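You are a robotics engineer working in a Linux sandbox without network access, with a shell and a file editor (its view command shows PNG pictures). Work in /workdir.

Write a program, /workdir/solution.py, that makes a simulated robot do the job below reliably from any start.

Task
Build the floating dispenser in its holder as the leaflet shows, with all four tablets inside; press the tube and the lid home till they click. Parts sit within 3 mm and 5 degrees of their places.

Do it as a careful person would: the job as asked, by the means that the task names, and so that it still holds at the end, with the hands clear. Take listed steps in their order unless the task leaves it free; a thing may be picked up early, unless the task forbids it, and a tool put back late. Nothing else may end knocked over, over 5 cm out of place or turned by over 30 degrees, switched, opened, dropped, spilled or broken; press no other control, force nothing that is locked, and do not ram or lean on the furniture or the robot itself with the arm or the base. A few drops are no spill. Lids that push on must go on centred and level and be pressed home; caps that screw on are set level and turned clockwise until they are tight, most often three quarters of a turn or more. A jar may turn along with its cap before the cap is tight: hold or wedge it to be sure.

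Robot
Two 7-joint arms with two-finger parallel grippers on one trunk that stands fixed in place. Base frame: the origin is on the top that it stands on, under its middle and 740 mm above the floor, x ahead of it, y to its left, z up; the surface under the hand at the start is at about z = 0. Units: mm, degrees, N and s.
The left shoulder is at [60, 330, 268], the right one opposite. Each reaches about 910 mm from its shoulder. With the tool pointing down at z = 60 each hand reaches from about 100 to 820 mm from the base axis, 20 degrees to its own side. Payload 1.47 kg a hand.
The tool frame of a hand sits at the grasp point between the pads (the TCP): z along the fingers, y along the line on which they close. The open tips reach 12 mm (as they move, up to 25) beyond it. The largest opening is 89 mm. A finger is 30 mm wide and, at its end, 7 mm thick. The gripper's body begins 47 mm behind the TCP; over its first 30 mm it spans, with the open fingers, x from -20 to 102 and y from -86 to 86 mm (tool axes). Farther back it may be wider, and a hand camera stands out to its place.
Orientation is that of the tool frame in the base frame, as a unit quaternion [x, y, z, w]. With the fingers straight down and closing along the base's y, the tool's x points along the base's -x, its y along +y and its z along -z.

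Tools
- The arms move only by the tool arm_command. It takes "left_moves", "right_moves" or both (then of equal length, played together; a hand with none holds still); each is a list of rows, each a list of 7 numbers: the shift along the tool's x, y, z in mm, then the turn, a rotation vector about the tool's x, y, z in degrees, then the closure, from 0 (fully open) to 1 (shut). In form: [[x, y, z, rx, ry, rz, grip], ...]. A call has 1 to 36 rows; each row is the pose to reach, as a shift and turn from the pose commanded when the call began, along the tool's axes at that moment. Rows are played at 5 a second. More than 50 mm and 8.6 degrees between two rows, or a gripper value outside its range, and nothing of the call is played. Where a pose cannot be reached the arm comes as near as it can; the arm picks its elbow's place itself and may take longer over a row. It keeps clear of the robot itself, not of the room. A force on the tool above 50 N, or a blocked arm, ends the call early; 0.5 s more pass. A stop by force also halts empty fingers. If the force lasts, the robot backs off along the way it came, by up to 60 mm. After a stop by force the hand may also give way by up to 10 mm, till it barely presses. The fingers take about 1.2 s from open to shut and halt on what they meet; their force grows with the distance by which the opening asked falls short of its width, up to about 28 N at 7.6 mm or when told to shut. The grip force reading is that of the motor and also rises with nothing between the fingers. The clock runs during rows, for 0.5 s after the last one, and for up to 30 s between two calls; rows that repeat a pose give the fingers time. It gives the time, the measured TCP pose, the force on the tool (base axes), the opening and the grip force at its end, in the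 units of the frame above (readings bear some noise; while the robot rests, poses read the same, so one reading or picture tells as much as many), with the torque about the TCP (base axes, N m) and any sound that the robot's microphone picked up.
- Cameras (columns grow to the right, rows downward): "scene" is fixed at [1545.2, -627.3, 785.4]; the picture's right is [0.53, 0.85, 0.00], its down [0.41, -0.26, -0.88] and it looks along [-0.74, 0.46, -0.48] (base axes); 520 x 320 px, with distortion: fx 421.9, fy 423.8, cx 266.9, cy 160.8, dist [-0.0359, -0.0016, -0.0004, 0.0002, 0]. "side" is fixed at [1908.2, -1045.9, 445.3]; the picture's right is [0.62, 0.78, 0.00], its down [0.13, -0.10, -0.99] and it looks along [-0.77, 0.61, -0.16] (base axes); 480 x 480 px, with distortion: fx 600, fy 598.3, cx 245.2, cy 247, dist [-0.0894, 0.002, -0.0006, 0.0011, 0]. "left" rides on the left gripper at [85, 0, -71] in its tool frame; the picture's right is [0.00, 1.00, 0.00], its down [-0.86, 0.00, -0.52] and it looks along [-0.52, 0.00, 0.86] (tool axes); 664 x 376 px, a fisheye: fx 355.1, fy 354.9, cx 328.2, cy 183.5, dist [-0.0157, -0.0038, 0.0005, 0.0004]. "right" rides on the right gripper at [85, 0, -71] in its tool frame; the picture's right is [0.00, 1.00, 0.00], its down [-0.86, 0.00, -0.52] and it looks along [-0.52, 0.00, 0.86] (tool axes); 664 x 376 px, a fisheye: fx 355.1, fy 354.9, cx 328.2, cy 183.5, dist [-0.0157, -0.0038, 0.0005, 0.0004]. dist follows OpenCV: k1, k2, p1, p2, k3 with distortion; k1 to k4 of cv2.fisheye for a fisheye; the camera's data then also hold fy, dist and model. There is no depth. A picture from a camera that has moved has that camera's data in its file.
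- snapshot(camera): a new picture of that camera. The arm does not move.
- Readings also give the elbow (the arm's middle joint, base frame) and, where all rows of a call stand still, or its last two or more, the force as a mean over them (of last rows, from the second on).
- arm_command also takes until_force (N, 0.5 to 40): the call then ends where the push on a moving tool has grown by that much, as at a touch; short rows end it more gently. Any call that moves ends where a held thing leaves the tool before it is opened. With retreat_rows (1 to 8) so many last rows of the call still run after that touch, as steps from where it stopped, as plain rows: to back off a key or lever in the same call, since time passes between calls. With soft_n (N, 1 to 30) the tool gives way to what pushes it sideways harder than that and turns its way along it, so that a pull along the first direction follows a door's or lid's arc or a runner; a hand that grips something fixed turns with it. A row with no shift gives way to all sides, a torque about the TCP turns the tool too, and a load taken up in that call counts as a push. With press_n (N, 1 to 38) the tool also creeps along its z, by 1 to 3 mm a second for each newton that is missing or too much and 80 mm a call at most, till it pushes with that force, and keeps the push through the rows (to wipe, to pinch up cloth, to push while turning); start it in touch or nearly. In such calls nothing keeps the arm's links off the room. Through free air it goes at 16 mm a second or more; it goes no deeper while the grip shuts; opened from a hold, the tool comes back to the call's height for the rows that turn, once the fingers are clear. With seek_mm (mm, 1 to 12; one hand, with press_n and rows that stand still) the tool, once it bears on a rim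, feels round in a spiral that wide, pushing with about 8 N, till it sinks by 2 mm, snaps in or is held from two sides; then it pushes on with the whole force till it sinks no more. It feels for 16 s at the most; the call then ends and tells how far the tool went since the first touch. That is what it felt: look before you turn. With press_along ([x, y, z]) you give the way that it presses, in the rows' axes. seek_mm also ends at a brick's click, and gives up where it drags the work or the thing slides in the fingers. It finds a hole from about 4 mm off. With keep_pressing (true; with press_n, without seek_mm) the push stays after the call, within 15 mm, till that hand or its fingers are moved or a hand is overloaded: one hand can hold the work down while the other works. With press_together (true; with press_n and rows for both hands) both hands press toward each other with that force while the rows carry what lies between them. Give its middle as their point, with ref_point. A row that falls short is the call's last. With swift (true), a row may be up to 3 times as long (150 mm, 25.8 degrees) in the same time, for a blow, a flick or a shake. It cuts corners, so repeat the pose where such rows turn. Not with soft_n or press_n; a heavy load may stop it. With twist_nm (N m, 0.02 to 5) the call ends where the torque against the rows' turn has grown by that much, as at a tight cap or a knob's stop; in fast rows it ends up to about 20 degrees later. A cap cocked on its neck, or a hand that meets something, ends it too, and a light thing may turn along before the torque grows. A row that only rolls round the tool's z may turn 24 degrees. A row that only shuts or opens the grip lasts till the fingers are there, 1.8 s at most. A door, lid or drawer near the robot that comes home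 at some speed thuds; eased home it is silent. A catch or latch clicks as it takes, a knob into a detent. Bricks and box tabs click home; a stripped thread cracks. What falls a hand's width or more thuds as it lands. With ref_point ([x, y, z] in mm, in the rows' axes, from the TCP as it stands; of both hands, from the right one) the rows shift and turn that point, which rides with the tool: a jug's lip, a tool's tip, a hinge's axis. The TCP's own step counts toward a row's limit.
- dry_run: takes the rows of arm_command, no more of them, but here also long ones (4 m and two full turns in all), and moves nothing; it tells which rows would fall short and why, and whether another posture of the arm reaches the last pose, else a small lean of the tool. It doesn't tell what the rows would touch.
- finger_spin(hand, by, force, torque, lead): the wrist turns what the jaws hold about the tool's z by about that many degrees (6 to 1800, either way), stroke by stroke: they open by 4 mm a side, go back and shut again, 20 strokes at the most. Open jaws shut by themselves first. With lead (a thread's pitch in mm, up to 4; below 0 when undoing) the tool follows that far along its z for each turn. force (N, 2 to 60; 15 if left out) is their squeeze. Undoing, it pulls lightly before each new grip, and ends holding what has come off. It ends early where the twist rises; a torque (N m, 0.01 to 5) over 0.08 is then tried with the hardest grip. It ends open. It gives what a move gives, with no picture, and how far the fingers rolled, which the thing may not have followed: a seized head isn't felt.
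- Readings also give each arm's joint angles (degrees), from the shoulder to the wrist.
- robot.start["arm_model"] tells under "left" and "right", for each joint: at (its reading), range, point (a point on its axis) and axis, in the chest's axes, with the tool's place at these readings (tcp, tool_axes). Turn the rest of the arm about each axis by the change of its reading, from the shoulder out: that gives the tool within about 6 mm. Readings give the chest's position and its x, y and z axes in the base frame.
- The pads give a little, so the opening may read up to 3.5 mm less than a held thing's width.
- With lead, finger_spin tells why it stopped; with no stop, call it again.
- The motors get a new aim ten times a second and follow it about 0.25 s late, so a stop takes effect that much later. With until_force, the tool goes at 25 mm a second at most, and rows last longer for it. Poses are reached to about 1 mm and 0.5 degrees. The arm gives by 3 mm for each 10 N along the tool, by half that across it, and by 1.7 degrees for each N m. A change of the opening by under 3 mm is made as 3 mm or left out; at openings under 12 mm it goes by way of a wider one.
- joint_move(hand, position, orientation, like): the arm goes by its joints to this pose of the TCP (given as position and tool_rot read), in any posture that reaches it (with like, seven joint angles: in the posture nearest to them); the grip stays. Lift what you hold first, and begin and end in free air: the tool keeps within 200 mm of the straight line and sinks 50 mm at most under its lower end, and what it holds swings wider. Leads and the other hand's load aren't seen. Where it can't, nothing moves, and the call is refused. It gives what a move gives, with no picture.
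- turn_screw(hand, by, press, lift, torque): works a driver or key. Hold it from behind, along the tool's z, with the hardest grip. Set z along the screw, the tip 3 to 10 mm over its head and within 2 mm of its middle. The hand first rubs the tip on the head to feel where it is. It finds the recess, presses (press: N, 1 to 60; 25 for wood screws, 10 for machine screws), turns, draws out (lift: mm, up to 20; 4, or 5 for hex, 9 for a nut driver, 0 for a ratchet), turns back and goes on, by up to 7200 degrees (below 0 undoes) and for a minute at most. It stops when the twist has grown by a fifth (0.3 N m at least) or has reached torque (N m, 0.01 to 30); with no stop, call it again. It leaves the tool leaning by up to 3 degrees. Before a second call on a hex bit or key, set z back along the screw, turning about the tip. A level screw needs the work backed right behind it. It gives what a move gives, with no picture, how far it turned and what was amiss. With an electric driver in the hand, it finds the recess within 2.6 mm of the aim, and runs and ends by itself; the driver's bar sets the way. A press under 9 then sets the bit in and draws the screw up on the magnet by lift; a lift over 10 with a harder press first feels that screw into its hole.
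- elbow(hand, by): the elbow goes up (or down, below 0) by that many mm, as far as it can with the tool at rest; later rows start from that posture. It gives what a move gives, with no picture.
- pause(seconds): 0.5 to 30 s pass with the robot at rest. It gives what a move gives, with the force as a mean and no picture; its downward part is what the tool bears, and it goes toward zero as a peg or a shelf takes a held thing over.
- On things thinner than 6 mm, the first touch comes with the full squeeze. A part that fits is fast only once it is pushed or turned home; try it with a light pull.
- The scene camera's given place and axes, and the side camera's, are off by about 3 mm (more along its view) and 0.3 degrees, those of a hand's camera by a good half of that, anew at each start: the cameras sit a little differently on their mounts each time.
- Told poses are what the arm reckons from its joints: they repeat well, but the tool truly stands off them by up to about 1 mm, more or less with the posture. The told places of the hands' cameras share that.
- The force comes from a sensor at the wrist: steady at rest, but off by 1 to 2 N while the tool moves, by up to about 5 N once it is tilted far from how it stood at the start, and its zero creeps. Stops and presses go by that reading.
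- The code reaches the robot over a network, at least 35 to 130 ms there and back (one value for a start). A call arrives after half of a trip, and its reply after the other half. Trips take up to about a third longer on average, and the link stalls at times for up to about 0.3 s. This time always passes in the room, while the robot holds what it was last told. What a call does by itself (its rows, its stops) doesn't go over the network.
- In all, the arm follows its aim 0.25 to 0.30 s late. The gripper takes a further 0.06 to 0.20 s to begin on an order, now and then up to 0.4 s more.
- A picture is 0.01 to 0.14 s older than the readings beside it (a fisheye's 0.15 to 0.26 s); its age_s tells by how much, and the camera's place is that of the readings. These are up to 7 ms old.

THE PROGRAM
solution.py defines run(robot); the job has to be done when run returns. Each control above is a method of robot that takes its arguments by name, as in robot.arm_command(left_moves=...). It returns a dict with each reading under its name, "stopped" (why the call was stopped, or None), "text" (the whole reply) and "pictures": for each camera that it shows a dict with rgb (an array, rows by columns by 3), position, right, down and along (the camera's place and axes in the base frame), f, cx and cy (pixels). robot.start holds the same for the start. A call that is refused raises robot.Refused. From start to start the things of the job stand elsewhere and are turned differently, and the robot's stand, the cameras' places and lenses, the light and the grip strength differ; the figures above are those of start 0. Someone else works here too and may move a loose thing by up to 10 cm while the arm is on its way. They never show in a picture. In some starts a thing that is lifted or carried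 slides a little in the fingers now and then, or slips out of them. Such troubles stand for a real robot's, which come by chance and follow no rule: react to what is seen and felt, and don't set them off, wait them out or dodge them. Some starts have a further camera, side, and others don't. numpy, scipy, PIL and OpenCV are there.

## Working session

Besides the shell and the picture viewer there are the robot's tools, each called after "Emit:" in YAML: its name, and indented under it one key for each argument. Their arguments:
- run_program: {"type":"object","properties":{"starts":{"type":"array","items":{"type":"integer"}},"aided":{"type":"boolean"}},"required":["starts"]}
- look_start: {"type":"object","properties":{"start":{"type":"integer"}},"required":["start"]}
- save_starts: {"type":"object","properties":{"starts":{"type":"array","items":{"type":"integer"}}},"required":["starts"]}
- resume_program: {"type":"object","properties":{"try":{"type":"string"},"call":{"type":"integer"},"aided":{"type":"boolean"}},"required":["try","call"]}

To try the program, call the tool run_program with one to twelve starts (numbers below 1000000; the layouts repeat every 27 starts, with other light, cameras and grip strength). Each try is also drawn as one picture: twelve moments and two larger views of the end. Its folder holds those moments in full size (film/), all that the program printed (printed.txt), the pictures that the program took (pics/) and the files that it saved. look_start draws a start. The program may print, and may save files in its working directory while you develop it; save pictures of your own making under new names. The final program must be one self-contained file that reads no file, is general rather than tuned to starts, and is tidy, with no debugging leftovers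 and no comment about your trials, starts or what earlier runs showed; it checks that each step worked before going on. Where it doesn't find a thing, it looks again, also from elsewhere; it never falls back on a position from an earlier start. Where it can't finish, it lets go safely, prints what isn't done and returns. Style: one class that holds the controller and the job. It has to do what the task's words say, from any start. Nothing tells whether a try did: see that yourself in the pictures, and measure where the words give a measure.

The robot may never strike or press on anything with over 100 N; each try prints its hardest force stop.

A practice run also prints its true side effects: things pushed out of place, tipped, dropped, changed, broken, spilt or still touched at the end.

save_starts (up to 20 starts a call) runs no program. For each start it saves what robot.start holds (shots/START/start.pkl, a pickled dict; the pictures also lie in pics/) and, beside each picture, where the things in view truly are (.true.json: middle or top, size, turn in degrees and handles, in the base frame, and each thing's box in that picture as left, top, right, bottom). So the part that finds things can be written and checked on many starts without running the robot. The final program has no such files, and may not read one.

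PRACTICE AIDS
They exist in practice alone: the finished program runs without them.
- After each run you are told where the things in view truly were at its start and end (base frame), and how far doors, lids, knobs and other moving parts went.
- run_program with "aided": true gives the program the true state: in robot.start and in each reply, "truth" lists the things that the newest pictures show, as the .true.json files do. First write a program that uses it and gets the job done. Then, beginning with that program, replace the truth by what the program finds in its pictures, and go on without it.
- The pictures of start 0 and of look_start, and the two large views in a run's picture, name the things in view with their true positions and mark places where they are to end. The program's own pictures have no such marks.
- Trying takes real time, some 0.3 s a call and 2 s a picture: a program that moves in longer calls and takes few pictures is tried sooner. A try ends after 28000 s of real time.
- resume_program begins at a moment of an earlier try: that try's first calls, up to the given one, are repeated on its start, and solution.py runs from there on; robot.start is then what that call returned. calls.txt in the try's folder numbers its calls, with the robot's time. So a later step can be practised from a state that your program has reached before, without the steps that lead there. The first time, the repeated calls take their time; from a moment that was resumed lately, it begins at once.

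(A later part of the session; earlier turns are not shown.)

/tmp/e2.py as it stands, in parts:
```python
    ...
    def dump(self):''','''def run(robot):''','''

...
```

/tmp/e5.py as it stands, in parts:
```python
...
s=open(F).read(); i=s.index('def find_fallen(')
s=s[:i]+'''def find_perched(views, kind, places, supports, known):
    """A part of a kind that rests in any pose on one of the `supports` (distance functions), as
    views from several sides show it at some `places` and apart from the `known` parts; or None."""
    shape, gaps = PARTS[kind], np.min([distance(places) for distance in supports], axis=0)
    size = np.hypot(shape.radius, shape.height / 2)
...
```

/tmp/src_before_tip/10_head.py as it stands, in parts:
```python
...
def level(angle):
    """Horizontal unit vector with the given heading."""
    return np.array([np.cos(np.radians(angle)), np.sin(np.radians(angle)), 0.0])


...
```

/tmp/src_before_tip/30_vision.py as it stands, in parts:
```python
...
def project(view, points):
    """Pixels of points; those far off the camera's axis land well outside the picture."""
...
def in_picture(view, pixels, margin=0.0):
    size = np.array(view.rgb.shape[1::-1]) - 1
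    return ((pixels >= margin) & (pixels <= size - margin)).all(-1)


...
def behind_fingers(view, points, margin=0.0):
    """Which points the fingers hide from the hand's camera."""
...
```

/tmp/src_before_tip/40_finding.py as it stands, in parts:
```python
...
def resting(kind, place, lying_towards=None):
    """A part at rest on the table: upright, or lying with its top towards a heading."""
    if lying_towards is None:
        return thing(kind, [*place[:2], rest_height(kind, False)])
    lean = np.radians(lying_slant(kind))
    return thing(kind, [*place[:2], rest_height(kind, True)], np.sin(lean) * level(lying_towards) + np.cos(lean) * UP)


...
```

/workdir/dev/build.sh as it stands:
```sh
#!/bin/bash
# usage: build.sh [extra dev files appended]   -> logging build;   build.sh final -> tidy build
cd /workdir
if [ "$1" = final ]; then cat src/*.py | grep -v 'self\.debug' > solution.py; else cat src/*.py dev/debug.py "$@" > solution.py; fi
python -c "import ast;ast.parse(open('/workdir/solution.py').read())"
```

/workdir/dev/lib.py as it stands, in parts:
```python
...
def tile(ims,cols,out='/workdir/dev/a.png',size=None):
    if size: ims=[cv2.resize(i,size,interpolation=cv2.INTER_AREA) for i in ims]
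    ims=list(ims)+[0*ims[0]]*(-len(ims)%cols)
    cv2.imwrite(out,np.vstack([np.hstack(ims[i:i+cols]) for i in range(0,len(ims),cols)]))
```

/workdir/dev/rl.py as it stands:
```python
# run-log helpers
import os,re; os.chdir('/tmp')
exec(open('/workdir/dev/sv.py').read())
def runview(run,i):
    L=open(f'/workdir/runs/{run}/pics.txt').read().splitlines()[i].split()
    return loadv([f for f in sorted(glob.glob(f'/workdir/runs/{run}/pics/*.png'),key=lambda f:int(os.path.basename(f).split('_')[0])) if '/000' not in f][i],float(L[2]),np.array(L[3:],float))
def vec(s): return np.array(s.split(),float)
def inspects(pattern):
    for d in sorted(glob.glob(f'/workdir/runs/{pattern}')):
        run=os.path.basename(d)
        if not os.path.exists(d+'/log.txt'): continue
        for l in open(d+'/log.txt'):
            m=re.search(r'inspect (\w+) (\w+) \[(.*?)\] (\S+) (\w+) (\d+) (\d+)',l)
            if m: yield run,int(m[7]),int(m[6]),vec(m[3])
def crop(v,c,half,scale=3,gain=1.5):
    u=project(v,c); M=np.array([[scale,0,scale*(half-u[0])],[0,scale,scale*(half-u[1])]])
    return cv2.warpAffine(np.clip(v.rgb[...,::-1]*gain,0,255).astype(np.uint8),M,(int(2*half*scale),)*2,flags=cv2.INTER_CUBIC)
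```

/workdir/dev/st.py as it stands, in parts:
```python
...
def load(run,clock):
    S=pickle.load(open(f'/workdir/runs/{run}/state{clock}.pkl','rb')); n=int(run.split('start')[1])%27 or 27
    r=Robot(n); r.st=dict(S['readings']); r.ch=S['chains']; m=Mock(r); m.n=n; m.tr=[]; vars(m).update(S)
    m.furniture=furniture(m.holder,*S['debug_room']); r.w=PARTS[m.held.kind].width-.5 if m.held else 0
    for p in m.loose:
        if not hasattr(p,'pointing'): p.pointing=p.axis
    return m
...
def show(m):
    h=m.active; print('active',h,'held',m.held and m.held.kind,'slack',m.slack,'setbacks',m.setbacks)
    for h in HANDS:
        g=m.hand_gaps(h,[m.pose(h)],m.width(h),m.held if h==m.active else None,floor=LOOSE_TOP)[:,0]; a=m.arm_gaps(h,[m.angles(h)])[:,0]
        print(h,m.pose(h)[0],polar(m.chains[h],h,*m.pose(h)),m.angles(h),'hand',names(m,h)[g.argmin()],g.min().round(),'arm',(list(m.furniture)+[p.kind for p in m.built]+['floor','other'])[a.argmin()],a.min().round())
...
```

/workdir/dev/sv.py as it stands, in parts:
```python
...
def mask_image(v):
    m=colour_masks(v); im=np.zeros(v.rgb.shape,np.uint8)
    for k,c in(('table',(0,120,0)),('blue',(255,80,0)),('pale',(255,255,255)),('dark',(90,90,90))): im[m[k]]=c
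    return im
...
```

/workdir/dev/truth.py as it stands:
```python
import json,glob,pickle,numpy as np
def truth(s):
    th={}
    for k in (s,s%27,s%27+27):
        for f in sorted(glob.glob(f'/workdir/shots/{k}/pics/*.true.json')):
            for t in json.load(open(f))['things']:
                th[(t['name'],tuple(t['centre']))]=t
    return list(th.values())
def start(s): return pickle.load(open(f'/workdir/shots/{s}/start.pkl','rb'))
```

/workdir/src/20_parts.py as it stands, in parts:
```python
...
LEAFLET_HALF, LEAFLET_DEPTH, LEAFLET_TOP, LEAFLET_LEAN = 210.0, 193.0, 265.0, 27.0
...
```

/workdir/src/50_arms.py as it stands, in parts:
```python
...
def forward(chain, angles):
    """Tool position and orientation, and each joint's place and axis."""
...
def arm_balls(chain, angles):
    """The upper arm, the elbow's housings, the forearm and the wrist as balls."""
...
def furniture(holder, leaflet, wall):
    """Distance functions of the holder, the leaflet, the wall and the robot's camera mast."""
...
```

Emit:
run_program:
  starts: [1,2,3,5,6,7]
  aided: true

```text
start 1: the program ran to its end; ended at 1249 s after 755 calls; force stops 0; side effects: none; picture: runs/058_start1/film.png
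truly, at the start (base frame, mm): flow sleeve middle [218.0, 137.0, 29.0], turned 70.0 degrees; ballast weight middle [161.0, -51.0, 7.0], turned -75.0 degrees; biofilm tablet middle [395.0, 154.0, 8.0], turned 99.0 degrees; biofilm tablet middle [257.0, -175.0, 8.0], turned 176.0 degrees; biofilm tablet middle [200.0, -272.0, 8.0], turned -127.0 degrees; biofilm tablet middle [400.0, 57.0, 8.0], turned -58.0 degrees; float middle [521.0, 242.0, 19.0], turned 170.0 degrees; tablet tube middle [435.0, -187.0, 27.0], turned -89.0 degrees; dispenser lid middle [230.0, 19.0, 9.0], turned -20.0 degrees; leaflet middle [654.0, -173.0, 133.0], turned -91.0 degrees
truly, at the end (base frame, mm): flow sleeve middle [330.0, -49.0, 41.0], turned 51.0 degrees; ballast weight middle [330.0, -48.0, 23.0], turned 65.0 degrees; biofilm tablet middle [58.0, -251.0, 18.0], turned -138.0 degrees; biofilm tablet middle [329.0, -49.0, 58.0], turned -160.0 degrees; biofilm tablet middle [330.0, -49.0, 74.0], turned -105.0 degrees; biofilm tablet middle [329.0, -48.0, 42.0], turned 18.0 degrees; float middle [521.0, 242.0, 19.0], turned 170.0 degrees; tablet tube middle [330.0, -49.0, 93.0], turned -94.0 degrees; dispenser lid middle [230.0, 20.0, 9.0], turned -20.0 degrees
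flip failed ballast the ballast slipped out of the fingers
 377.9 s  setback: the tablet slipped out of the fingers
 394.3 s  setback: the tablet slipped out of the fingers
 550.0 s  setback: the fingers closed to 17.5 mm, which is no tablet
 586.9 s  setback: the tablet slipped out of the fingers
 739.0 s  setback: no tablet is on the table
 756.8 s  setback: the tablet is not seen in its place
 915.1 s  setback: no tablet is on the table
 930.6 s  setback: the tablet is not seen in its place
1069.6 s  setback: no tablet is on the table
1085.7 s  setback: the tablet is not seen in its place
1245.5 s  setback: no tablet is on the table
Stopped: no tablet is on the table.
Not done: the tablet is not in; the float is not in; the lid is not in.

start 2: the program ran to its end; ended at 1232 s after 734 calls; force stops 0; side effects: none; picture: runs/058_start2/film.png
truly, at the start (base frame, mm): flow sleeve middle [281.0, 92.0, 29.0], turned 24.0 degrees; ballast weight middle [387.0, 57.0, 7.0], turned -48.0 degrees; biofilm tablet middle [195.0, 202.0, 8.0], turned 41.0 degrees; biofilm tablet middle [226.0, -207.0, 8.0], turned -84.0 degrees; biofilm tablet middle [187.0, -103.0, 8.0], turned -178.0 degrees; biofilm tablet middle [454.0, 52.0, 8.0], turned -21.0 degrees; float middle [456.0, 321.0, 19.0], turned -153.0 degrees; tablet tube middle [367.0, -111.0, 27.0], turned 53.0 degrees; dispenser lid middle [124.0, -17.0, 9.0], turned -87.0 degrees; leaflet middle [622.0, -65.0, 133.0], turned -94.0 degrees
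truly, at the end (base frame, mm): flow sleeve middle [280.0, -49.0, 41.0], turned 9.0 degrees; ballast weight middle [401.0, 149.0, 17.0], turned -11.0 degrees; biofilm tablet middle [195.0, 202.0, 8.0], turned 41.0 degrees; biofilm tablet middle [226.0, -207.0, 8.0], turned -84.0 degrees; biofilm tablet middle [408.0, -257.0, 18.0], turned 150.0 degrees; biofilm tablet middle [425.0, 100.0, 18.0], turned -172.0 degrees; float middle [456.0, 321.0, 19.0], turned -153.0 degrees; tablet tube middle [367.0, -111.0, 27.0], turned 53.0 degrees; dispenser lid middle [124.0, -17.0, 9.0], turned -87.0 degrees
 319.1 s  setback: no ballast is on the table
 337.9 s  setback: the ballast is not seen in its place
 691.3 s  setback: no ballast is on the table
 704.2 s  setback: the ballast is not seen in its place
 832.8 s  setback: no ballast is on the table
 856.6 s  setback: the ballast is not seen in its place
 990.5 s  setback: no ballast is on the table
1010.7 s  setback: the ballast is not seen in its place
1227.4 s  setback: no ballast is on the table
Stopped: no ballast is on the table.
Not done: the ballast is not in; the tube is not in; the tablet is not in; the tablet is not in; the tablet is not in; the tablet is not in; the float is not in; the lid is not in.

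start 3: the program ran to its end; ended at 1133 s after 658 calls; force stops 0; side effects: none; picture: runs/058_start3/film.png
truly, at the start (base frame, mm): flow sleeve middle [472.0, 223.0, 29.0], turned 35.0 degrees; ballast weight middle [285.0, 162.0, 7.0], turned 87.0 degrees; biofilm tablet middle [364.0, -236.0, 8.0], turned 130.0 degrees; biofilm tablet middle [415.0, -86.0, 8.0], turned 86.0 degrees; biofilm tablet middle [220.0, 83.0, 8.0], turned 19.0 degrees; biofilm tablet middle [482.0, 57.0, 8.0], turned 33.0 degrees; float middle [324.0, 354.0, 19.0], turned -8.0 degrees; tablet tube middle [123.0, 121.0, 27.0], turned -93.0 degrees; dispenser lid middle [125.0, -90.0, 9.0], turned -142.0 degrees; leaflet middle [645.0, -134.0, 133.0], turned -90.0 degrees
truly, at the end (base frame, mm): flow sleeve middle [329.0, 50.0, 41.0], turned 34.0 degrees; ballast weight middle [224.0, 225.0, 16.0], turned -116.0 degrees; biofilm tablet middle [400.0, -274.0, 18.0], turned 30.0 degrees; biofilm tablet middle [408.0, -119.0, 8.0], turned 105.0 degrees; biofilm tablet middle [220.0, 83.0, 8.0], turned 19.0 degrees; biofilm tablet middle [482.0, 57.0, 8.0], turned 33.0 degrees; float middle [324.0, 354.0, 19.0], turned -8.0 degrees; tablet tube middle [123.0, 121.0, 27.0], turned -93.0 degrees; dispenser lid middle [125.0, -90.0, 9.0], turned -142.0 degrees
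flip failed tablet stopped in row 5 (right hand): the held thing left the tool; the commanded pose is now the measured one
 296.6 s  setback: the ballast is not where or as it was seen
 426.9 s  setback: no ballast is on the table
 444.2 s  setback: the ballast is not seen in its place
 630.5 s  setback: no ballast is on the table
 647.2 s  setback: the ballast is not seen in its place
 796.8 s  setback: the ballast is not where or as it was seen
 943.4 s  setback: no ballast is on the table
 961.3 s  setback: the ballast is not seen in its place
1128.1 s  setback: no ballast is on the table
Stopped: no ballast is on the table.
Not done: the ballast is not in; the tube is not in; the tablet is not in; the tablet is not in; the tablet is not in; the tablet is not in; the float is not in; the lid is not in.

start 5: the program ran to its end; ended at 901 s after 518 calls; force stops 0; side effects: none; picture: runs/058_start5/film.png
truly, at the start (base frame, mm): flow sleeve middle [600.0, -149.0, 29.0], turned 51.0 degrees; ballast weight middle [446.0, 150.0, 7.0], turned -81.0 degrees; biofilm tablet middle [366.0, 99.0, 8.0], turned -66.0 degrees; biofilm tablet middle [277.0, -45.0, 8.0], turned -143.0 degrees; biofilm tablet middle [425.0, -24.0, 8.0], turned -21.0 degrees; biofilm tablet middle [452.0, 65.0, 8.0], turned -99.0 degrees; float middle [664.0, 155.0, 19.0], turned 148.0 degrees; tablet tube middle [780.0, -164.0, 27.0], turned 11.0 degrees; dispenser lid middle [447.0, -164.0, 9.0], turned -77.0 degrees; leaflet middle [415.0, -384.0, 133.0], turned -174.0 degrees
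truly, at the end (base frame, mm): flow sleeve middle [551.0, -29.0, 41.0], turned 66.0 degrees; ballast weight middle [393.0, 207.0, 17.0], turned -130.0 degrees; biofilm tablet middle [350.0, 102.0, 18.0], turned -90.0 degrees; biofilm tablet middle [277.0, -45.0, 8.0], turned -143.0 degrees; biofilm tablet middle [425.0, -24.0, 8.0], turned -21.0 degrees; biofilm tablet middle [251.0, 126.0, 8.0], turned -78.0 degrees; float middle [664.0, 155.0, 19.0], turned 148.0 degrees; tablet tube middle [780.0, -164.0, 27.0], turned 11.0 degrees; dispenser lid middle [447.0, -164.0, 9.0], turned -77.0 degrees; leaflet middle [415.0, -384.0, 133.0], turned -174.0 degrees
flip failed tablet the tablet did not come down on the table
 252.6 s  setback: no ballast is on the table
 266.2 s  setback: the ballast is not seen in its place
 446.1 s  setback: no ballast is on the table
 458.9 s  setback: the ballast is not seen in its place
 578.1 s  setback: no ballast is on the table
 591.0 s  setback: the ballast is not seen in its place
 712.2 s  setback: no ballast is on the table
 732.0 s  setback: the ballast is not seen in its place
 896.9 s  setback: no ballast is on the table
Stopped: no ballast is on the table.
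Not done: the ballast is not in; the tube is not in; the tablet is not in; the tablet is not in; the tablet is not in; the tablet is not in; the float is not in; the lid is not in.

start 6: the program ran to its end; ended at 962 s after 614 calls; force stops 0; side effects: none; picture: runs/058_start6/film.png
truly, at the start (base frame, mm): flow sleeve middle [227.0, 17.0, 29.0], turned -103.0 degrees; ballast weight middle [240.0, -61.0, 7.0], turned -126.0 degrees; biofilm tablet middle [416.0, 26.0, 8.0], turned 72.0 degrees; biofilm tablet middle [111.0, -422.0, 8.0], turned 119.0 degrees; biofilm tablet middle [451.0, -89.0, 8.0], turned -77.0 degrees; biofilm tablet middle [389.0, -304.0, 8.0], turned 124.0 degrees; float middle [370.0, 225.0, 19.0], turned -4.0 degrees; tablet tube middle [192.0, 171.0, 27.0], turned -142.0 degrees; dispenser lid middle [190.0, -171.0, 9.0], turned -125.0 degrees; leaflet middle [662.0, -338.0, 133.0], turned -78.0 degrees
truly, at the end (base frame, mm): flow sleeve middle [329.0, -149.0, 41.0], turned -128.0 degrees; ballast weight middle [330.0, -149.0, 23.0], turned -152.0 degrees; biofilm tablet middle [330.0, -149.0, 42.0], turned 76.0 degrees; biofilm tablet middle [329.0, -148.0, 58.0], turned -117.0 degrees; biofilm tablet middle [503.0, -61.0, 18.0], turned 70.0 degrees; biofilm tablet middle [329.0, -148.0, 74.0], turned -154.0 degrees; float middle [370.0, 225.0, 19.0], turned -4.0 degrees; tablet tube middle [329.0, -149.0, 93.0], turned -119.0 degrees; dispenser lid middle [250.0, 51.0, 9.0], turned -105.0 degrees
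flip failed ballast no flip
 267.3 s  setback: the tube is not where or as it was seen
 334.1 s  setback: the tablet is not where or as it was seen
 354.4 s  setback: there is no room to put the tablet down
 402.2 s  setback: the tablet slipped out of the fingers
 582.1 s  setback: no tablet is on the table
 595.7 s  setback: the tablet is not seen in its place
 651.4 s  setback: the fingers closed to 15.9 mm, which is no tablet
 681.2 s  setback: the fingers closed to 15.9 mm, which is no tablet
 793.9 s  setback: no tablet is on the table
 813.8 s  setback: the tablet is not seen in its place
 851.2 s  setback: the fingers closed to 15.9 mm, which is no tablet
 938.2 s  setback: no tablet is on the table
 955.4 s  setback: the tablet is not seen in its place
Stopped: the tablet is not seen in its place.
Not done: the tablet is not in; the float is not in; the lid is not in.

start 7: the program ran to its end; ended at 1081 s after 668 calls; force stops 0; side effects: none; picture: runs/058_start7/film.png
truly, at the start (base frame, mm): flow sleeve middle [478.0, 115.0, 29.0], turned 83.0 degrees; ballast weight middle [286.0, -80.0, 7.0], turned -10.0 degrees; biofilm tablet middle [738.0, -78.0, 8.0], turned 157.0 degrees; biofilm tablet middle [364.0, -22.0, 8.0], turned 163.0 degrees; biofilm tablet middle [400.0, -200.0, 8.0], turned 113.0 degrees; biofilm tablet middle [673.0, 33.0, 8.0], turned 80.0 degrees; float middle [268.0, 158.0, 19.0], turned 56.0 degrees; tablet tube middle [595.0, -194.0, 27.0], turned 150.0 degrees; dispenser lid middle [623.0, 113.0, 9.0], turned 33.0 degrees; leaflet middle [592.0, 342.0, 133.0], turned 1.0 degrees
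truly, at the end (base frame, mm): flow sleeve middle [500.0, -21.0, 41.0], turned 79.0 degrees; ballast weight middle [500.0, -20.0, 23.0], turned -7.0 degrees; biofilm tablet middle [501.0, -21.0, 58.0], turned 149.0 degrees; biofilm tablet middle [500.0, -20.0, 90.0], turned -163.0 degrees; biofilm tablet middle [499.0, -21.0, 74.0], turned -138.0 degrees; biofilm tablet middle [501.0, -21.0, 42.0], turned 65.0 degrees; float middle [501.0, -21.0, 123.0], turned 16.0 degrees; tablet tube middle [500.0, -21.0, 93.0], turned 154.0 degrees; dispenser lid middle [500.0, -21.0, 151.0], turned 11.0 degrees; leaflet middle [592.0, 342.0, 133.0], turned 1.0 degrees
flip failed ballast the fingers closed to 0.0 mm, which is no ballast
 279.9 s  setback: the tablet is not where or as it was seen
 437.4 s  setback: no tablet is on the table
 448.5 s  setback: the tablet is not seen in its place
 544.1 s  setback: stopped in row 10 (left hand): the arm was blocked (forearm on something outside); the comm
 660.5 s  setback: no tablet is on the table
 682.6 s  setback: the tablet is not seen in its place
 856.7 s  setback: no tablet is on the table
 869.4 s  setback: the tablet is not seen in its place
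 950.2 s  setback: the tablet slipped out of the fingers
 962.3 s  setback: the tablet is not seen in its place
Done: the dispenser is built.
```

```bash
cd /workdir; bash dev/build.sh; cat dev/sv.py | head -40; for n in 1 2 3 5 6 7; do echo == $n; grep -E "stood|tipped|heading|GO|blocked" runs/058_start$n/log.txt | cut -c1-170; done; ls runs/058_start2/pics | sed -n 1,12p
```

```text
exec(open('/workdir/dev/lib.py').read()); exec(open('/workdir/dev/truth.py').read())
NAMES={'flow sleeve':'sleeve','ballast weight':'ballast','biofilm tablet':'tablet','float':'float','tablet tube':'tube','dispenser lid':'lid','leaflet':'leaflet'}
def survey(s):
    d=sorted(glob.glob(f'/workdir/runs/01[234]_start{s}'))[-1]
    fs=[f for f in sorted(glob.glob(d+'/pics/*.png')) if '/000' not in f]
    return [loadv(f,None if 'scene' in f else 88.7) for f in fs]
def true_things(s):
    T=truth(s)
    for f in glob.glob(f'/workdir/runs/01[34]_start{s}/truth.pkl'): T+=pickle.load(open(f,'rb'))
    out={}
    for t in T: out[(t['name'],round(t['centre'][0]),round(t['centre'][1]))]=thing(NAMES.get(t['name'],t['name']),t['centre'],yaw=t['yaw'],tilt=t['tilt'])
    return list(out.values())
def mask_image(v):
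    m=colour_masks(v); im=np.zeros(v.rgb.shape,np.uint8)
    for k,c in(('table',(0,120,0)),('blue',(255,80,0)),('pale',(255,255,255)),('dark',(90,90,90))): im[m[k]]=c
    return im
def bgr(v,gain=1.2): return np.clip(v.rgb[...,::-1]*gain,0,255).astype(np.uint8)
== 1
 130.7  . stood tablet [375. 175.  18.] -39.88
 163.2  . stood tablet [375. 150.  18.] -39.77
 163.2  . GO
 538.9  . heading 138.13
 574.0  . heading 92.28
== 2
  93.0  . stood ballast [400. 150.  17.] -99.94
 126.7  . stood tablet [425. 100.  18.] -79.97
 165.1  . stood tablet [ 400. -250.   18.] 59.79
 165.1  . GO
== 3
  89.8  . stood ballast [225. 225.  17.] -20.17
 127.4  . stood tablet [ 400. -275.   18.] 120.05
 147.4  . GO
== 5
  96.1  . stood ballast [400. 200.  17.] -40.1
 128.3  . stood tablet [350. 100.  18.] -179.56
 173.9  . GO
== 6
 106.4  . stood tablet [500. -50.  18.] -100.02
 142.9  . stood tablet [ 425. -325.   18.] -120.26
 142.9  . GO
 435.2  . heading 60.01
 442.7  . tipped right (np.float64(-209.98876683126446), np.float64(0.0)) [ 0.51 -0.13 -0.16] [ 407.74 -345.39    8.  ] False
 641.2  . heading 80.51
 670.6  . heading 59.33
 840.6  . heading 8.91
== 7
 101.6  . stood tablet [ 425. -225.   18.] -100.31
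 138.2  . stood tablet [300.   0.  18.] 179.85
 138.2  . GO
 544.1 s  setback: stopped in row 10 (left hand): the arm was blocked (forearm on something outside); the commanded pose is now the measured one
 752.7  . heading 80.3
 760.1  . tipped right (np.float64(-189.69508142818512), np.float64(0.0)) [ 0.03  0.25 -0.16] [ 424.2  -198.26    8.  ] False
 924.6  . heading -0.26
 932.2  . tipped right (np.float64(-180.26451456006757), np.float64(0.0)) [ 0.28 -0.41 -0.36] [325.52  -4.73   8.  ] False
000_left.json
000_left.png
000_right.json
000_right.png
000_scene.json
000_scene.png
000_side.json
000_side.png
004_right.json
004_right.png
006_left.json
006_left.png
```

```bash
cd /workdir; cat dev/lib.py; cat > dev/edgeset.py <<'EOF'
# views with discs on edge: (run, first pic, last pic, kind, centre, heading)
exec(open('/workdir/dev/rl.py').read())
def pic_at(run,t):
    calls=[l.split() for l in open(f'/workdir/runs/{run}/calls.txt')]
    return sum(1 for c in calls if c[-1]=='snapshot' and float(c[1])<t)
CASES=[('058_start2',170,700,'ballast',(401,149),-101),('058_start2',170,700,'tablet',(408,-257),60),('058_start2',170,700,'tablet',(425,100),-82),
 ('058_start3',150,800,'ballast',(224,225),-26),('058_start3',150,800,'tablet',(400,-274),120),
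 ('058_start5',175,700,'ballast',(393,207),-40),('058_start5',175,700,'tablet',(350,102),0),
 ('058_start6',145,630,'tablet',(503,-61),-100),('058_start7',140,750,'tablet',(427,-224),80),('058_start7',140,750,'tablet',(300,-4),0),
 ('056_start179',320,1700,'tablet',(527,37),-75)]
def samples():
    for run,t0,t1,kind,xy,h in CASES:
        part=resting(kind,xy,h)
        for i in range(pic_at(run,t0),pic_at(run,t1)):
            v=runview(run,i); px=project(v,part.centre)
            if in_picture(v,px,30) and not behind_fingers(v,part.centre[None],22)[0] and np.linalg.norm(v.pos-part.centre)<min(600,1.8*v.pos[2]): yield run,i,v,part
EOF
cat > /tmp/q.py <<'EOF'
exec(open('/workdir/dev/edgeset.py').read())
S=list(samples()); print(len(S)); pickle.dump([(r,i,p) for r,i,v,p in S],open('/tmp/edge_samples.pkl','wb'))
from collections import Counter; print(Counter((r,p.kind) for r,i,v,p in S))
ims=[]
for r,i,v,p in [s for s in S if s[3].kind=='ballast'][::2][:20]+[s for s in S if s[3].kind=='tablet'][::7][:20]:
    half=45*355/np.linalg.norm(v.pos-p.centre); a=cv2.resize(crop(v,p.centre,half,3,1.3),(130,130))
    m=SimpleNamespace(**{**vars(v),'rgb':mask_image(v)[...,::-1].astype(np.float32)}); b=cv2.resize(crop(m,p.centre,half,3,1),(130,130))
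    im=np.hstack([a,b]); cv2.putText(im,f'{r[9:]} {i}',(2,12),0,.4,(0,255,255),1); ims.append(im)
tile(ims,5)
EOF
python /tmp/q.py
```

```text
import glob,json,sys,os,pickle,time
for _f in sorted(glob.glob('/workdir/src/*.py')): exec(compile(open(_f).read(),_f,'exec'))
np.set_printoptions(precision=2,suppress=True,linewidth=200)
def loadv(png,opening=None,mount=None):
    p=json.load(open(png[:-4]+'.json')); p['rgb']=cv2.imread(png)[...,::-1]
    v=make_view(p,opening); return v if mount is None else remounted(v,mount)
def draw(v,parts,half=None,scale=3,gain=1.5,shape=None):
    im=cv2.resize(np.clip(v.rgb[...,::-1]*gain,0,255).astype(np.uint8),None,fx=scale,fy=scale,interpolation=cv2.INTER_CUBIC)
    for p in parts:
        P,_=visible_edges(shape or PARTS[p.kind],p.centre,p.axis,v.pos); P=P[~behind_fingers(v,P,.3)]
        for u in (project(v,P)+.5)*scale-.5: cv2.circle(im,(int(round(u[0])),int(round(u[1]))),1,(0,0,255),-1)
    if half:
        u=np.clip((project(v,parts[0].centre)*scale).astype(int),0,[im.shape[1],im.shape[0]]); h=int(half*scale); im=cv2.copyMakeBorder(im,h,h,h,h,0)[u[1]:u[1]+2*h,u[0]:u[0]+2*h]
    return im
def tile(ims,cols,out='/workdir/dev/a.png',size=None):
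    if size: ims=[cv2.resize(i,size,interpolation=cv2.INTER_AREA) for i in ims]
    ims=list(ims)+[0*ims[0]]*(-len(ims)%cols)
    cv2.imwrite(out,np.vstack([np.hstack(ims[i:i+cols]) for i in range(0,len(ims),cols)]))
283
Counter({('056_start179', 'tablet'): 110, ('058_start7', 'tablet'): 39, ('058_start2', 'tablet'): 34, ('058_start3', 'ballast'): 27, ('058_start3', 'tablet'): 18, ('058_start5', 'tablet'): 18, ('058_start5', 'ballast'): 17, ('058_start2', 'ballast'): 11, ('058_start6', 'tablet'): 9})
```

View /workdir/dev/a.png

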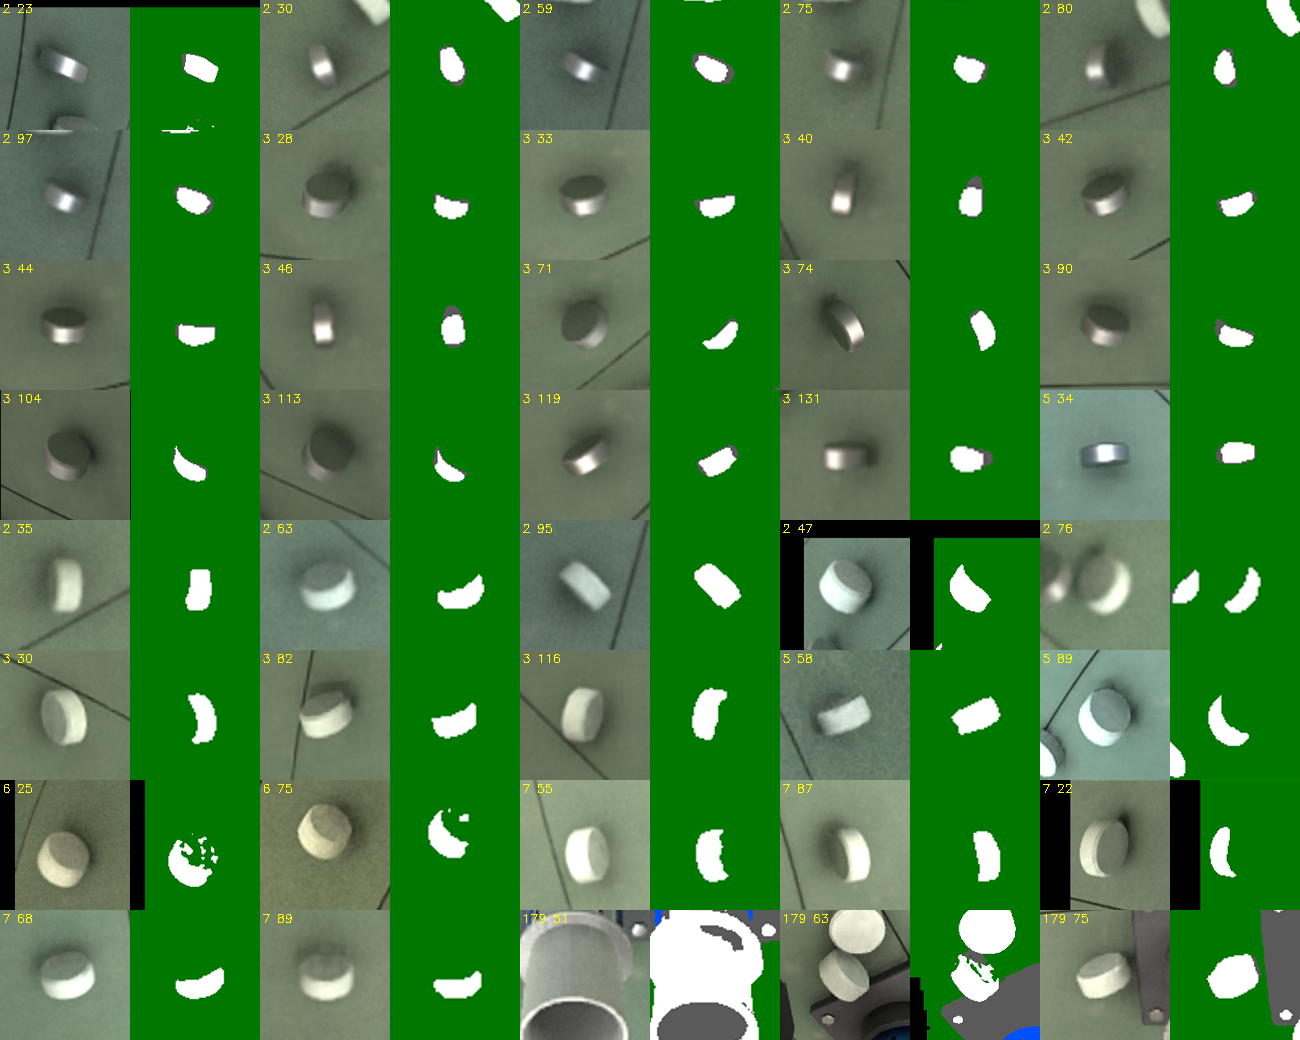

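```bash
cd /workdir; awk '$1>590 && $1<700' runs/058_start6/log.txt | cut -c1-170; echo; awk '$1>520 && $1<590' runs/058_start1/log.txt | cut -c1-170; echo; awk '$1>500 && $1<560' runs/058_start7/log.txt | cut -c1-250; cat > /tmp/q.py <<'EOF'
exec(open('/workdir/dev/st.py').read())
m=load('058_start7',544); show(m); print(m.readings['text'][-700:]); print(m.debug_room)
EOF
python /tmp/q.py
```

```text
 593.1  . inspect left tube [ 329.11 -147.72   92.89] 0.55 tablet 7 85 False -19.2 [0.56] True
 595.7  . inspect left tube [ 329.25 -148.14   92.5 ] 0.64 tablet 7 86 False -20.2 [0.58] True
 595.7 s  setback: the tablet is not seen in its place
 628.1  . fallen tablet 5 91
 637.3  . inspect right tube [ 328.74 -148.79   92.8 ] 0.96 tablet 6 94 True -5.7 [0.56] True
 641.2  . locate tablet [499.83 -51.17  18.  ] [-3.03 -2.08 10.  ] 0.0 90.0 0.67 0.49 False [0.56] 0.0 95
 641.2  . heading 80.51
 648.4  . grip tablet 15.9 27.8 [-0.1  -0.57  0.07]
 651.4 s  setback: the fingers closed to 15.9 mm, which is no tablet
 654.1  . locate tablet [497.19 -50.09  17.  ] [-2.64  1.08 -1.  ] 90.0 90.0 0.3 0.36 False [0.56] 0.0 96
 670.6  . locate tablet [499.17 -51.04  18.  ] [-1.85 -2.16 10.  ] 0.0 90.0 0.8 0.65 False [0.54] 0.0 101
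 670.6  . heading 59.33
 678.2  . grip tablet 15.9 27.8 [0.04 1.09 0.59]
 681.2 s  setback: the fingers closed to 15.9 mm, which is no tablet
 686.3  . locate tablet [501.95 -58.04  17.  ] [ 2.78 -6.99 -1.  ] 90.0 90.0 0.28 0.17 False [0.54] 0.0 102

 535.5  . inspect left tube [329.42 -48.94  92.45] 0.67 tablet 6 75 True -2.45 [0.54] True
 538.9  . locate tablet [376.97 177.56  18.  ] [ 7.15  3.06 10.  ] 0.0 90.0 0.83 0.49 False [] 0.0 76
 538.9  . heading 138.13
 546.8  . grip tablet 17.5 26.8 [-0.4  -0.07  0.05]
 550.0 s  setback: the fingers closed to 17.5 mm, which is no tablet
 552.3  . locate tablet [383.41 180.26  17.  ] [ 6.44  2.69 -1.  ] 90.0 90.0 0.4 0.29 False [] 0.0 77
 574.0  . locate tablet [387.21 180.7   18.  ] [ 7.41 10.48 10.  ] 0.0 90.0 0.81 0.48 False [] 0.0 83
 574.0  . heading 92.28
 581.7  . grip tablet 36.5 26.3 [ 0.12 -0.13  0.1 ]
 583.1  . held tablet [-16.13  -0.09  10.38] [-2.81 -0.09 -5.38] -76.11 0.34 36.5 84
 586.9  . heard : thud
 586.9  . slip stopped in row 8 (left hand): the held thing left the tool; the commanded pose is now the measured one [369.   36.4 212.6] 11.0
 586.9 s  setback: the tablet slipped out of the fingers

 544.1  . short left [459.4 325.7 379.2] [459.9 330.1 380. ] [ 32.9 -16.4 -26.9 106.9  -6.9  88.   56.4] stops so far: 1
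 544.1 s  setback: stopped in row 10 (left hand): the arm was blocked (forearm on something outside); the commanded pose is now the measured one
active left held None slack 0.0 setbacks 2
left [459.4 325.7 379.2] [ -0.6 399.5 379.2 229.8   0.6] [ 32.9 -16.4 -26.9 106.9  -6.9  88.   56.4] hand wall 60.0 arm wall 5.0
right [ 359.2 -580.   381.2] [-39.9 390.  381.2  61.2  -0.1] [ -37.6  -16.5   -2.   108.8   -0.3   87.4 -118.5] hand pedestal 249.0 arm mast_plate 219.0
t_elbow: [41.1, 370.1, 562.2]
right_position: [359.2, -580.0, 381.2]
right_tool_rot: [0.772, 0.635, 0.003, 0.002]
right_wrist_force: [-0.2, 0.0, 0.2]
right_torque: [0.0, -0.03, 0.0]
right_gripper_width: 88.9
right_grasp_force: 0.0
right_joint angles: [-37.6, -16.5, -2.0, 108.8, -0.3, 87.4, -118.5]
right_elbow: [33.1, -311.0, 564.1]
left joints allow a turn about the tool's z of: [290.0, -120.0]
the left forearm leant on something, up to 19 N
chest position: [-0.1, 0.1, 267.8]
chest axes: [[1.0, 0.0, -0.0001], [0.0, 1.0, 0.0001], [0.0001, -0.0001, 1.0]]
stops so far: 1
stopped in row 10 (left hand): the arm was blocked (forearm on something outside); the commanded pose is now the measured one
(array([595. , 245. ,  91.5]), (array([0., 1., 0.]), np.float64(480.0)))
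```

```bash
cd /workdir; cat > /tmp/q.py <<'EOF'
exec(open('/workdir/dev/rl.py').read())
rows=[]
for f in sorted(glob.glob('/workdir/runs/0[345]*_start*/state*.pkl')):
    run=f.split('/')[3]
    if rows and rows[-1][1]==run: continue
    try: S=pickle.load(open(f,'rb'))
    except Exception as e: continue
    if 'debug_room' not in S: continue
    lf,(aw,d)=S['debug_room']; n=int(run.split('start')[1])%27
    behind=(lf[:2]+LEAFLET_DEPTH*level(lf[2])[:2])@aw[:2]
    rows.append((n,run,aw[:2].round(2),round(d),round(behind),round(d-behind),np.round(S['holder'])))
last=None
for r in sorted(rows,key=lambda r:r[0]):
    if r[0]!=last: print(); print(r[0],r[2],'behind',r[4],'wall:',end=' ')
    print(r[3],end=' '); last=r[0]
ims=[cv2.resize(cv2.imread(f'/workdir/runs/058_start7/pics/000_{c}.png'),(780,480) if c=='scene' else (480,480)) for c in ('scene','side') if os.path.exists(f'/workdir/runs/058_start7/pics/000_{c}.png')]
cv2.imwrite('/workdir/dev/a.png',np.hstack(ims))
EOF
python /tmp/q.py; grep -l "leant\|blocked" runs/*/log.txt runs/*/printed.txt 2>/dev/null | tr '\n' ' '
```

```text
1 [1. 0.] behind 748 wall: 825 825 825 825 
2 [1. 0.] behind 717 wall: 780 775 
3 [1. 0.] behind 743 wall: 825 830 830 
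4 [1. 0.] behind 732 wall: 775 785 
5 [ 0. -1.] behind 482 wall: 532 530 530 532 
6 [1. 0.] behind 754 wall: 825 830 830 
7 [0. 1.] behind 438 wall: 480 475 475 480 
8 [1. 0.] behind 738 wall: 830 830 
9 [0. 1.] behind 433 wall: 480 484 
10 [1. 0.] behind 673 wall: 775 780 
11 [1. 0.] behind 728 wall: 825 
12 [1. 0.] behind 693 wall: 820 825 
13 [1. 0.] behind 643 wall: 775 
14 [1. 0.] behind 758 wall: 825 
15 [1. 0.] behind 753 wall: 830 
16 [ 0. -1.] behind 481 wall: 530 
17 [0. 1.] behind 462 wall: 530 530 525 
18 [1. 0.] behind 688 wall: 778 
19 [0. 1.] behind 413 wall: 530 530 529 525 
20 [ 0. -1.] behind 453 wall: 525 525 530 
21 [1. 0.] behind 767 wall: 830 
22 [0.69 0.72] behind 577 wall: 676 674 
24 [1. 0.] behind 771 wall: 825 
26 [1. 0.] behind 697 wall: 780 runs/040_start19/log.txt runs/058_start7/log.txt runs/012_start0/printed.txt runs/058_start7/printed.txt 
```

View /workdir/dev/a.png

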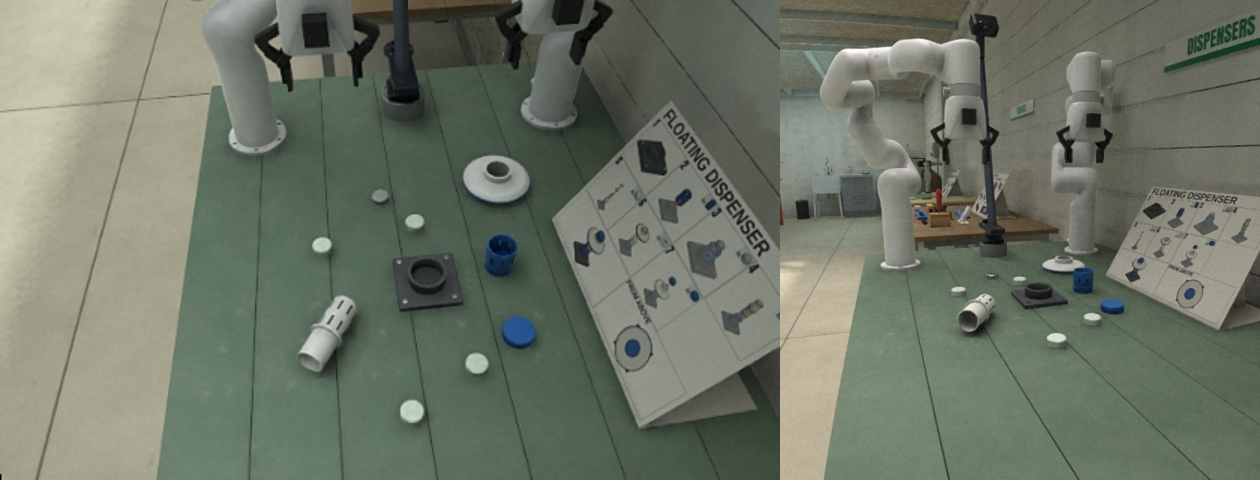

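```bash
cd /workdir; grep -B1 -A0 "leant\|blocked" runs/040_start19/log.txt | cut -c1-260; grep -i "leant\|blocked" runs/012_start0/printed.txt | cut -c1-200 | head -3; awk '$2>530 && $2<548' runs/058_start7/calls.txt
```

```text
1044.5  . short left [272.2 141.3 315.3] [263.88 154.47 316.44] [ 35.8 -42.8  -3.8 140.3  11.3  79.  -74.6] stops so far: 1
1044.5 s  setback: stopped in row 5 (left hand): the arm was blocked (forearm on something outside); the commanded pose is now the measured one
left 5.3 [24.3 -8.5  6.6] [40.1, -22.9, -12.1, 112.8, 7.9, 111.3, -148.7] [  23.  -23.   -0.  115.   13.  116. -155.] stopped in row 5 (left hand): the arm was blocked (forearm on something outside); 
right 5.3 [23.8  5.7  5.3] [56.9, -25.3, -24.8, 113.2, 4.5, 110.7, -142.9] [  23.  -23.   -0.  115.   13.  116. -155.] stopped in row 5 (left hand): the arm was blocked (forearm on something outside);
324 532.9 s arm_command
325 533.0 s snapshot
326 538.1 s arm_command
327 539.3 s joint_move
328 539.3 s snapshot
329 541.5 s arm_command
330 544.1 s arm_command
331 545.1 s arm_command
332 546.7 s joint_move
```

```bash
cd /workdir; cat > /tmp/q.py <<'EOF'
exec(open('/workdir/dev/st.py').read())
def rep(m,ang,hand='left'):
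    ch=m.chains[hand]; _,_,P,Ax=forward(ch,np.array(ang,float)); B=arm_balls(ch,np.array(ang,float))
    print('elbow',P[3],'J4 axis',Ax[3].round(2),'wrist',P[5],'wall',m.debug_room[1])
    for k,d in m.furniture.items():
        g=d(B[:,:3])-B[:,3]
        if g.min()<60: print('  ',k,g.round())
m=load('058_start7',544); rep(m,[32.9,-16.4,-26.9,106.9,-6.9,88,56.4])
rep(m,[40.1,-22.9,-12.1,112.8,7.9,111.3,-148.7])
m=load('040_start19',1044 if os.path.exists('/workdir/runs/040_start19/state1044.pkl') else 1045); rep(m,[35.8,-42.8,-3.8,140.3,11.3,79,-74.6]); show(m); print(m.readings['text'][-400:])
EOF
python /tmp/q.py; head -5 runs/012_start0/printed.txt | cut -c1-400
```

```text
elbow [ 41.  370.6 562.1] J4 axis [ 0.1  1.  -0.1] wrist [384.7 337.  626. ] wall (array([0., 1., 0.]), np.float64(480.0))
   wall [ 67.  59.  51.  43.  34.  31.  43.  60.  76.  83.   5. 104.  53. 133. 103.]
elbow [ 15.9 381.5 557.7] J4 axis [ 0.5  0.9 -0.1] wrist [319.1 221.  632.9] wall (array([0., 1., 0.]), np.float64(480.0))
   wall [ 65.  54.  44.  34.  23.  46.  83. 125. 167. 199.   1.  88. 175. 243. 248.]
elbow [-68.2 426.9 518.4] J4 axis [ 0.5  0.8 -0.1] wrist [225.8 237.4 550.1] wall (array([0., 1., 0.]), np.float64(528.75))
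   wall [104.  85.  66.  46.  27.  55.  98. 146. 193. 231.   6.  90. 208. 274. 303.]
active left held None slack 0.0 setbacks 3
left [272.2 141.3 315.3] [-41.7 284.  315.3 116.  -14.1] [ 35.8 -42.8  -3.8 140.3  11.3  79.  -74.6] hand pedestal 124.0 arm wall 6.0
right [ 356.5 -579.9  379.4] [-40.1 388.  379.4  60.6   0. ] [ -37.4  -17.    -2.3  109.5   -0.5   87.1 -118.9] hand pedestal 247.0 arm mast_plate 219.0
ft joints allow a turn about the tool's z of: [190.0, -300.0]
the left forearm leant on something, up to 122 N
chest position: [-0.1, 0.1, 267.8]
chest axes: [[1.0, 0.0, 0.0], [0.0, 1.0, 0.0], [0.0, 0.0, 1.0]]
hardest press of base, trunk or arm so far: 117 N
stops so far: 1
stopped in row 5 (left hand): the arm was blocked (forearm on something outside); the commanded pose is now the measured one
left 1.6 [-0.1  0.2 -0.2] [39.6, -18.1, -11.3, 104.9, -3.5, 92.8, -151.4] [  25.  -18.   -0.  105.    0.   93. -155.] None
right 1.6 [-0.2  0.7  0.3] [57.7, -19.9, -25.0, 104.6, -8.3, 93.5, -146.5] [  25.  -18.    0.  105.    0.   93. -155.] None
elbow 2.8 [39.6, -18.1, -11.3, 105.0, -3.5, 92.8, -151.4] [399.7, 170.2, 409.3] []
elbow 3.7 [57.7, -19.9, -25.0, 104.7, -8.3, 93.5, -146.5] [399.8, -169.3, 410.3] []
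left 5.3 [24.3 -8.5  6.6] [40.1, -22.9, -12.1, 112.8, 7.9, 111.3, -148.7] [  23.  -23.   -0.  115.   13.  116. -155.] stopped in row 5 (left hand): the arm was blocked (forearm on something outside); the commanded pose is now the measured one
```

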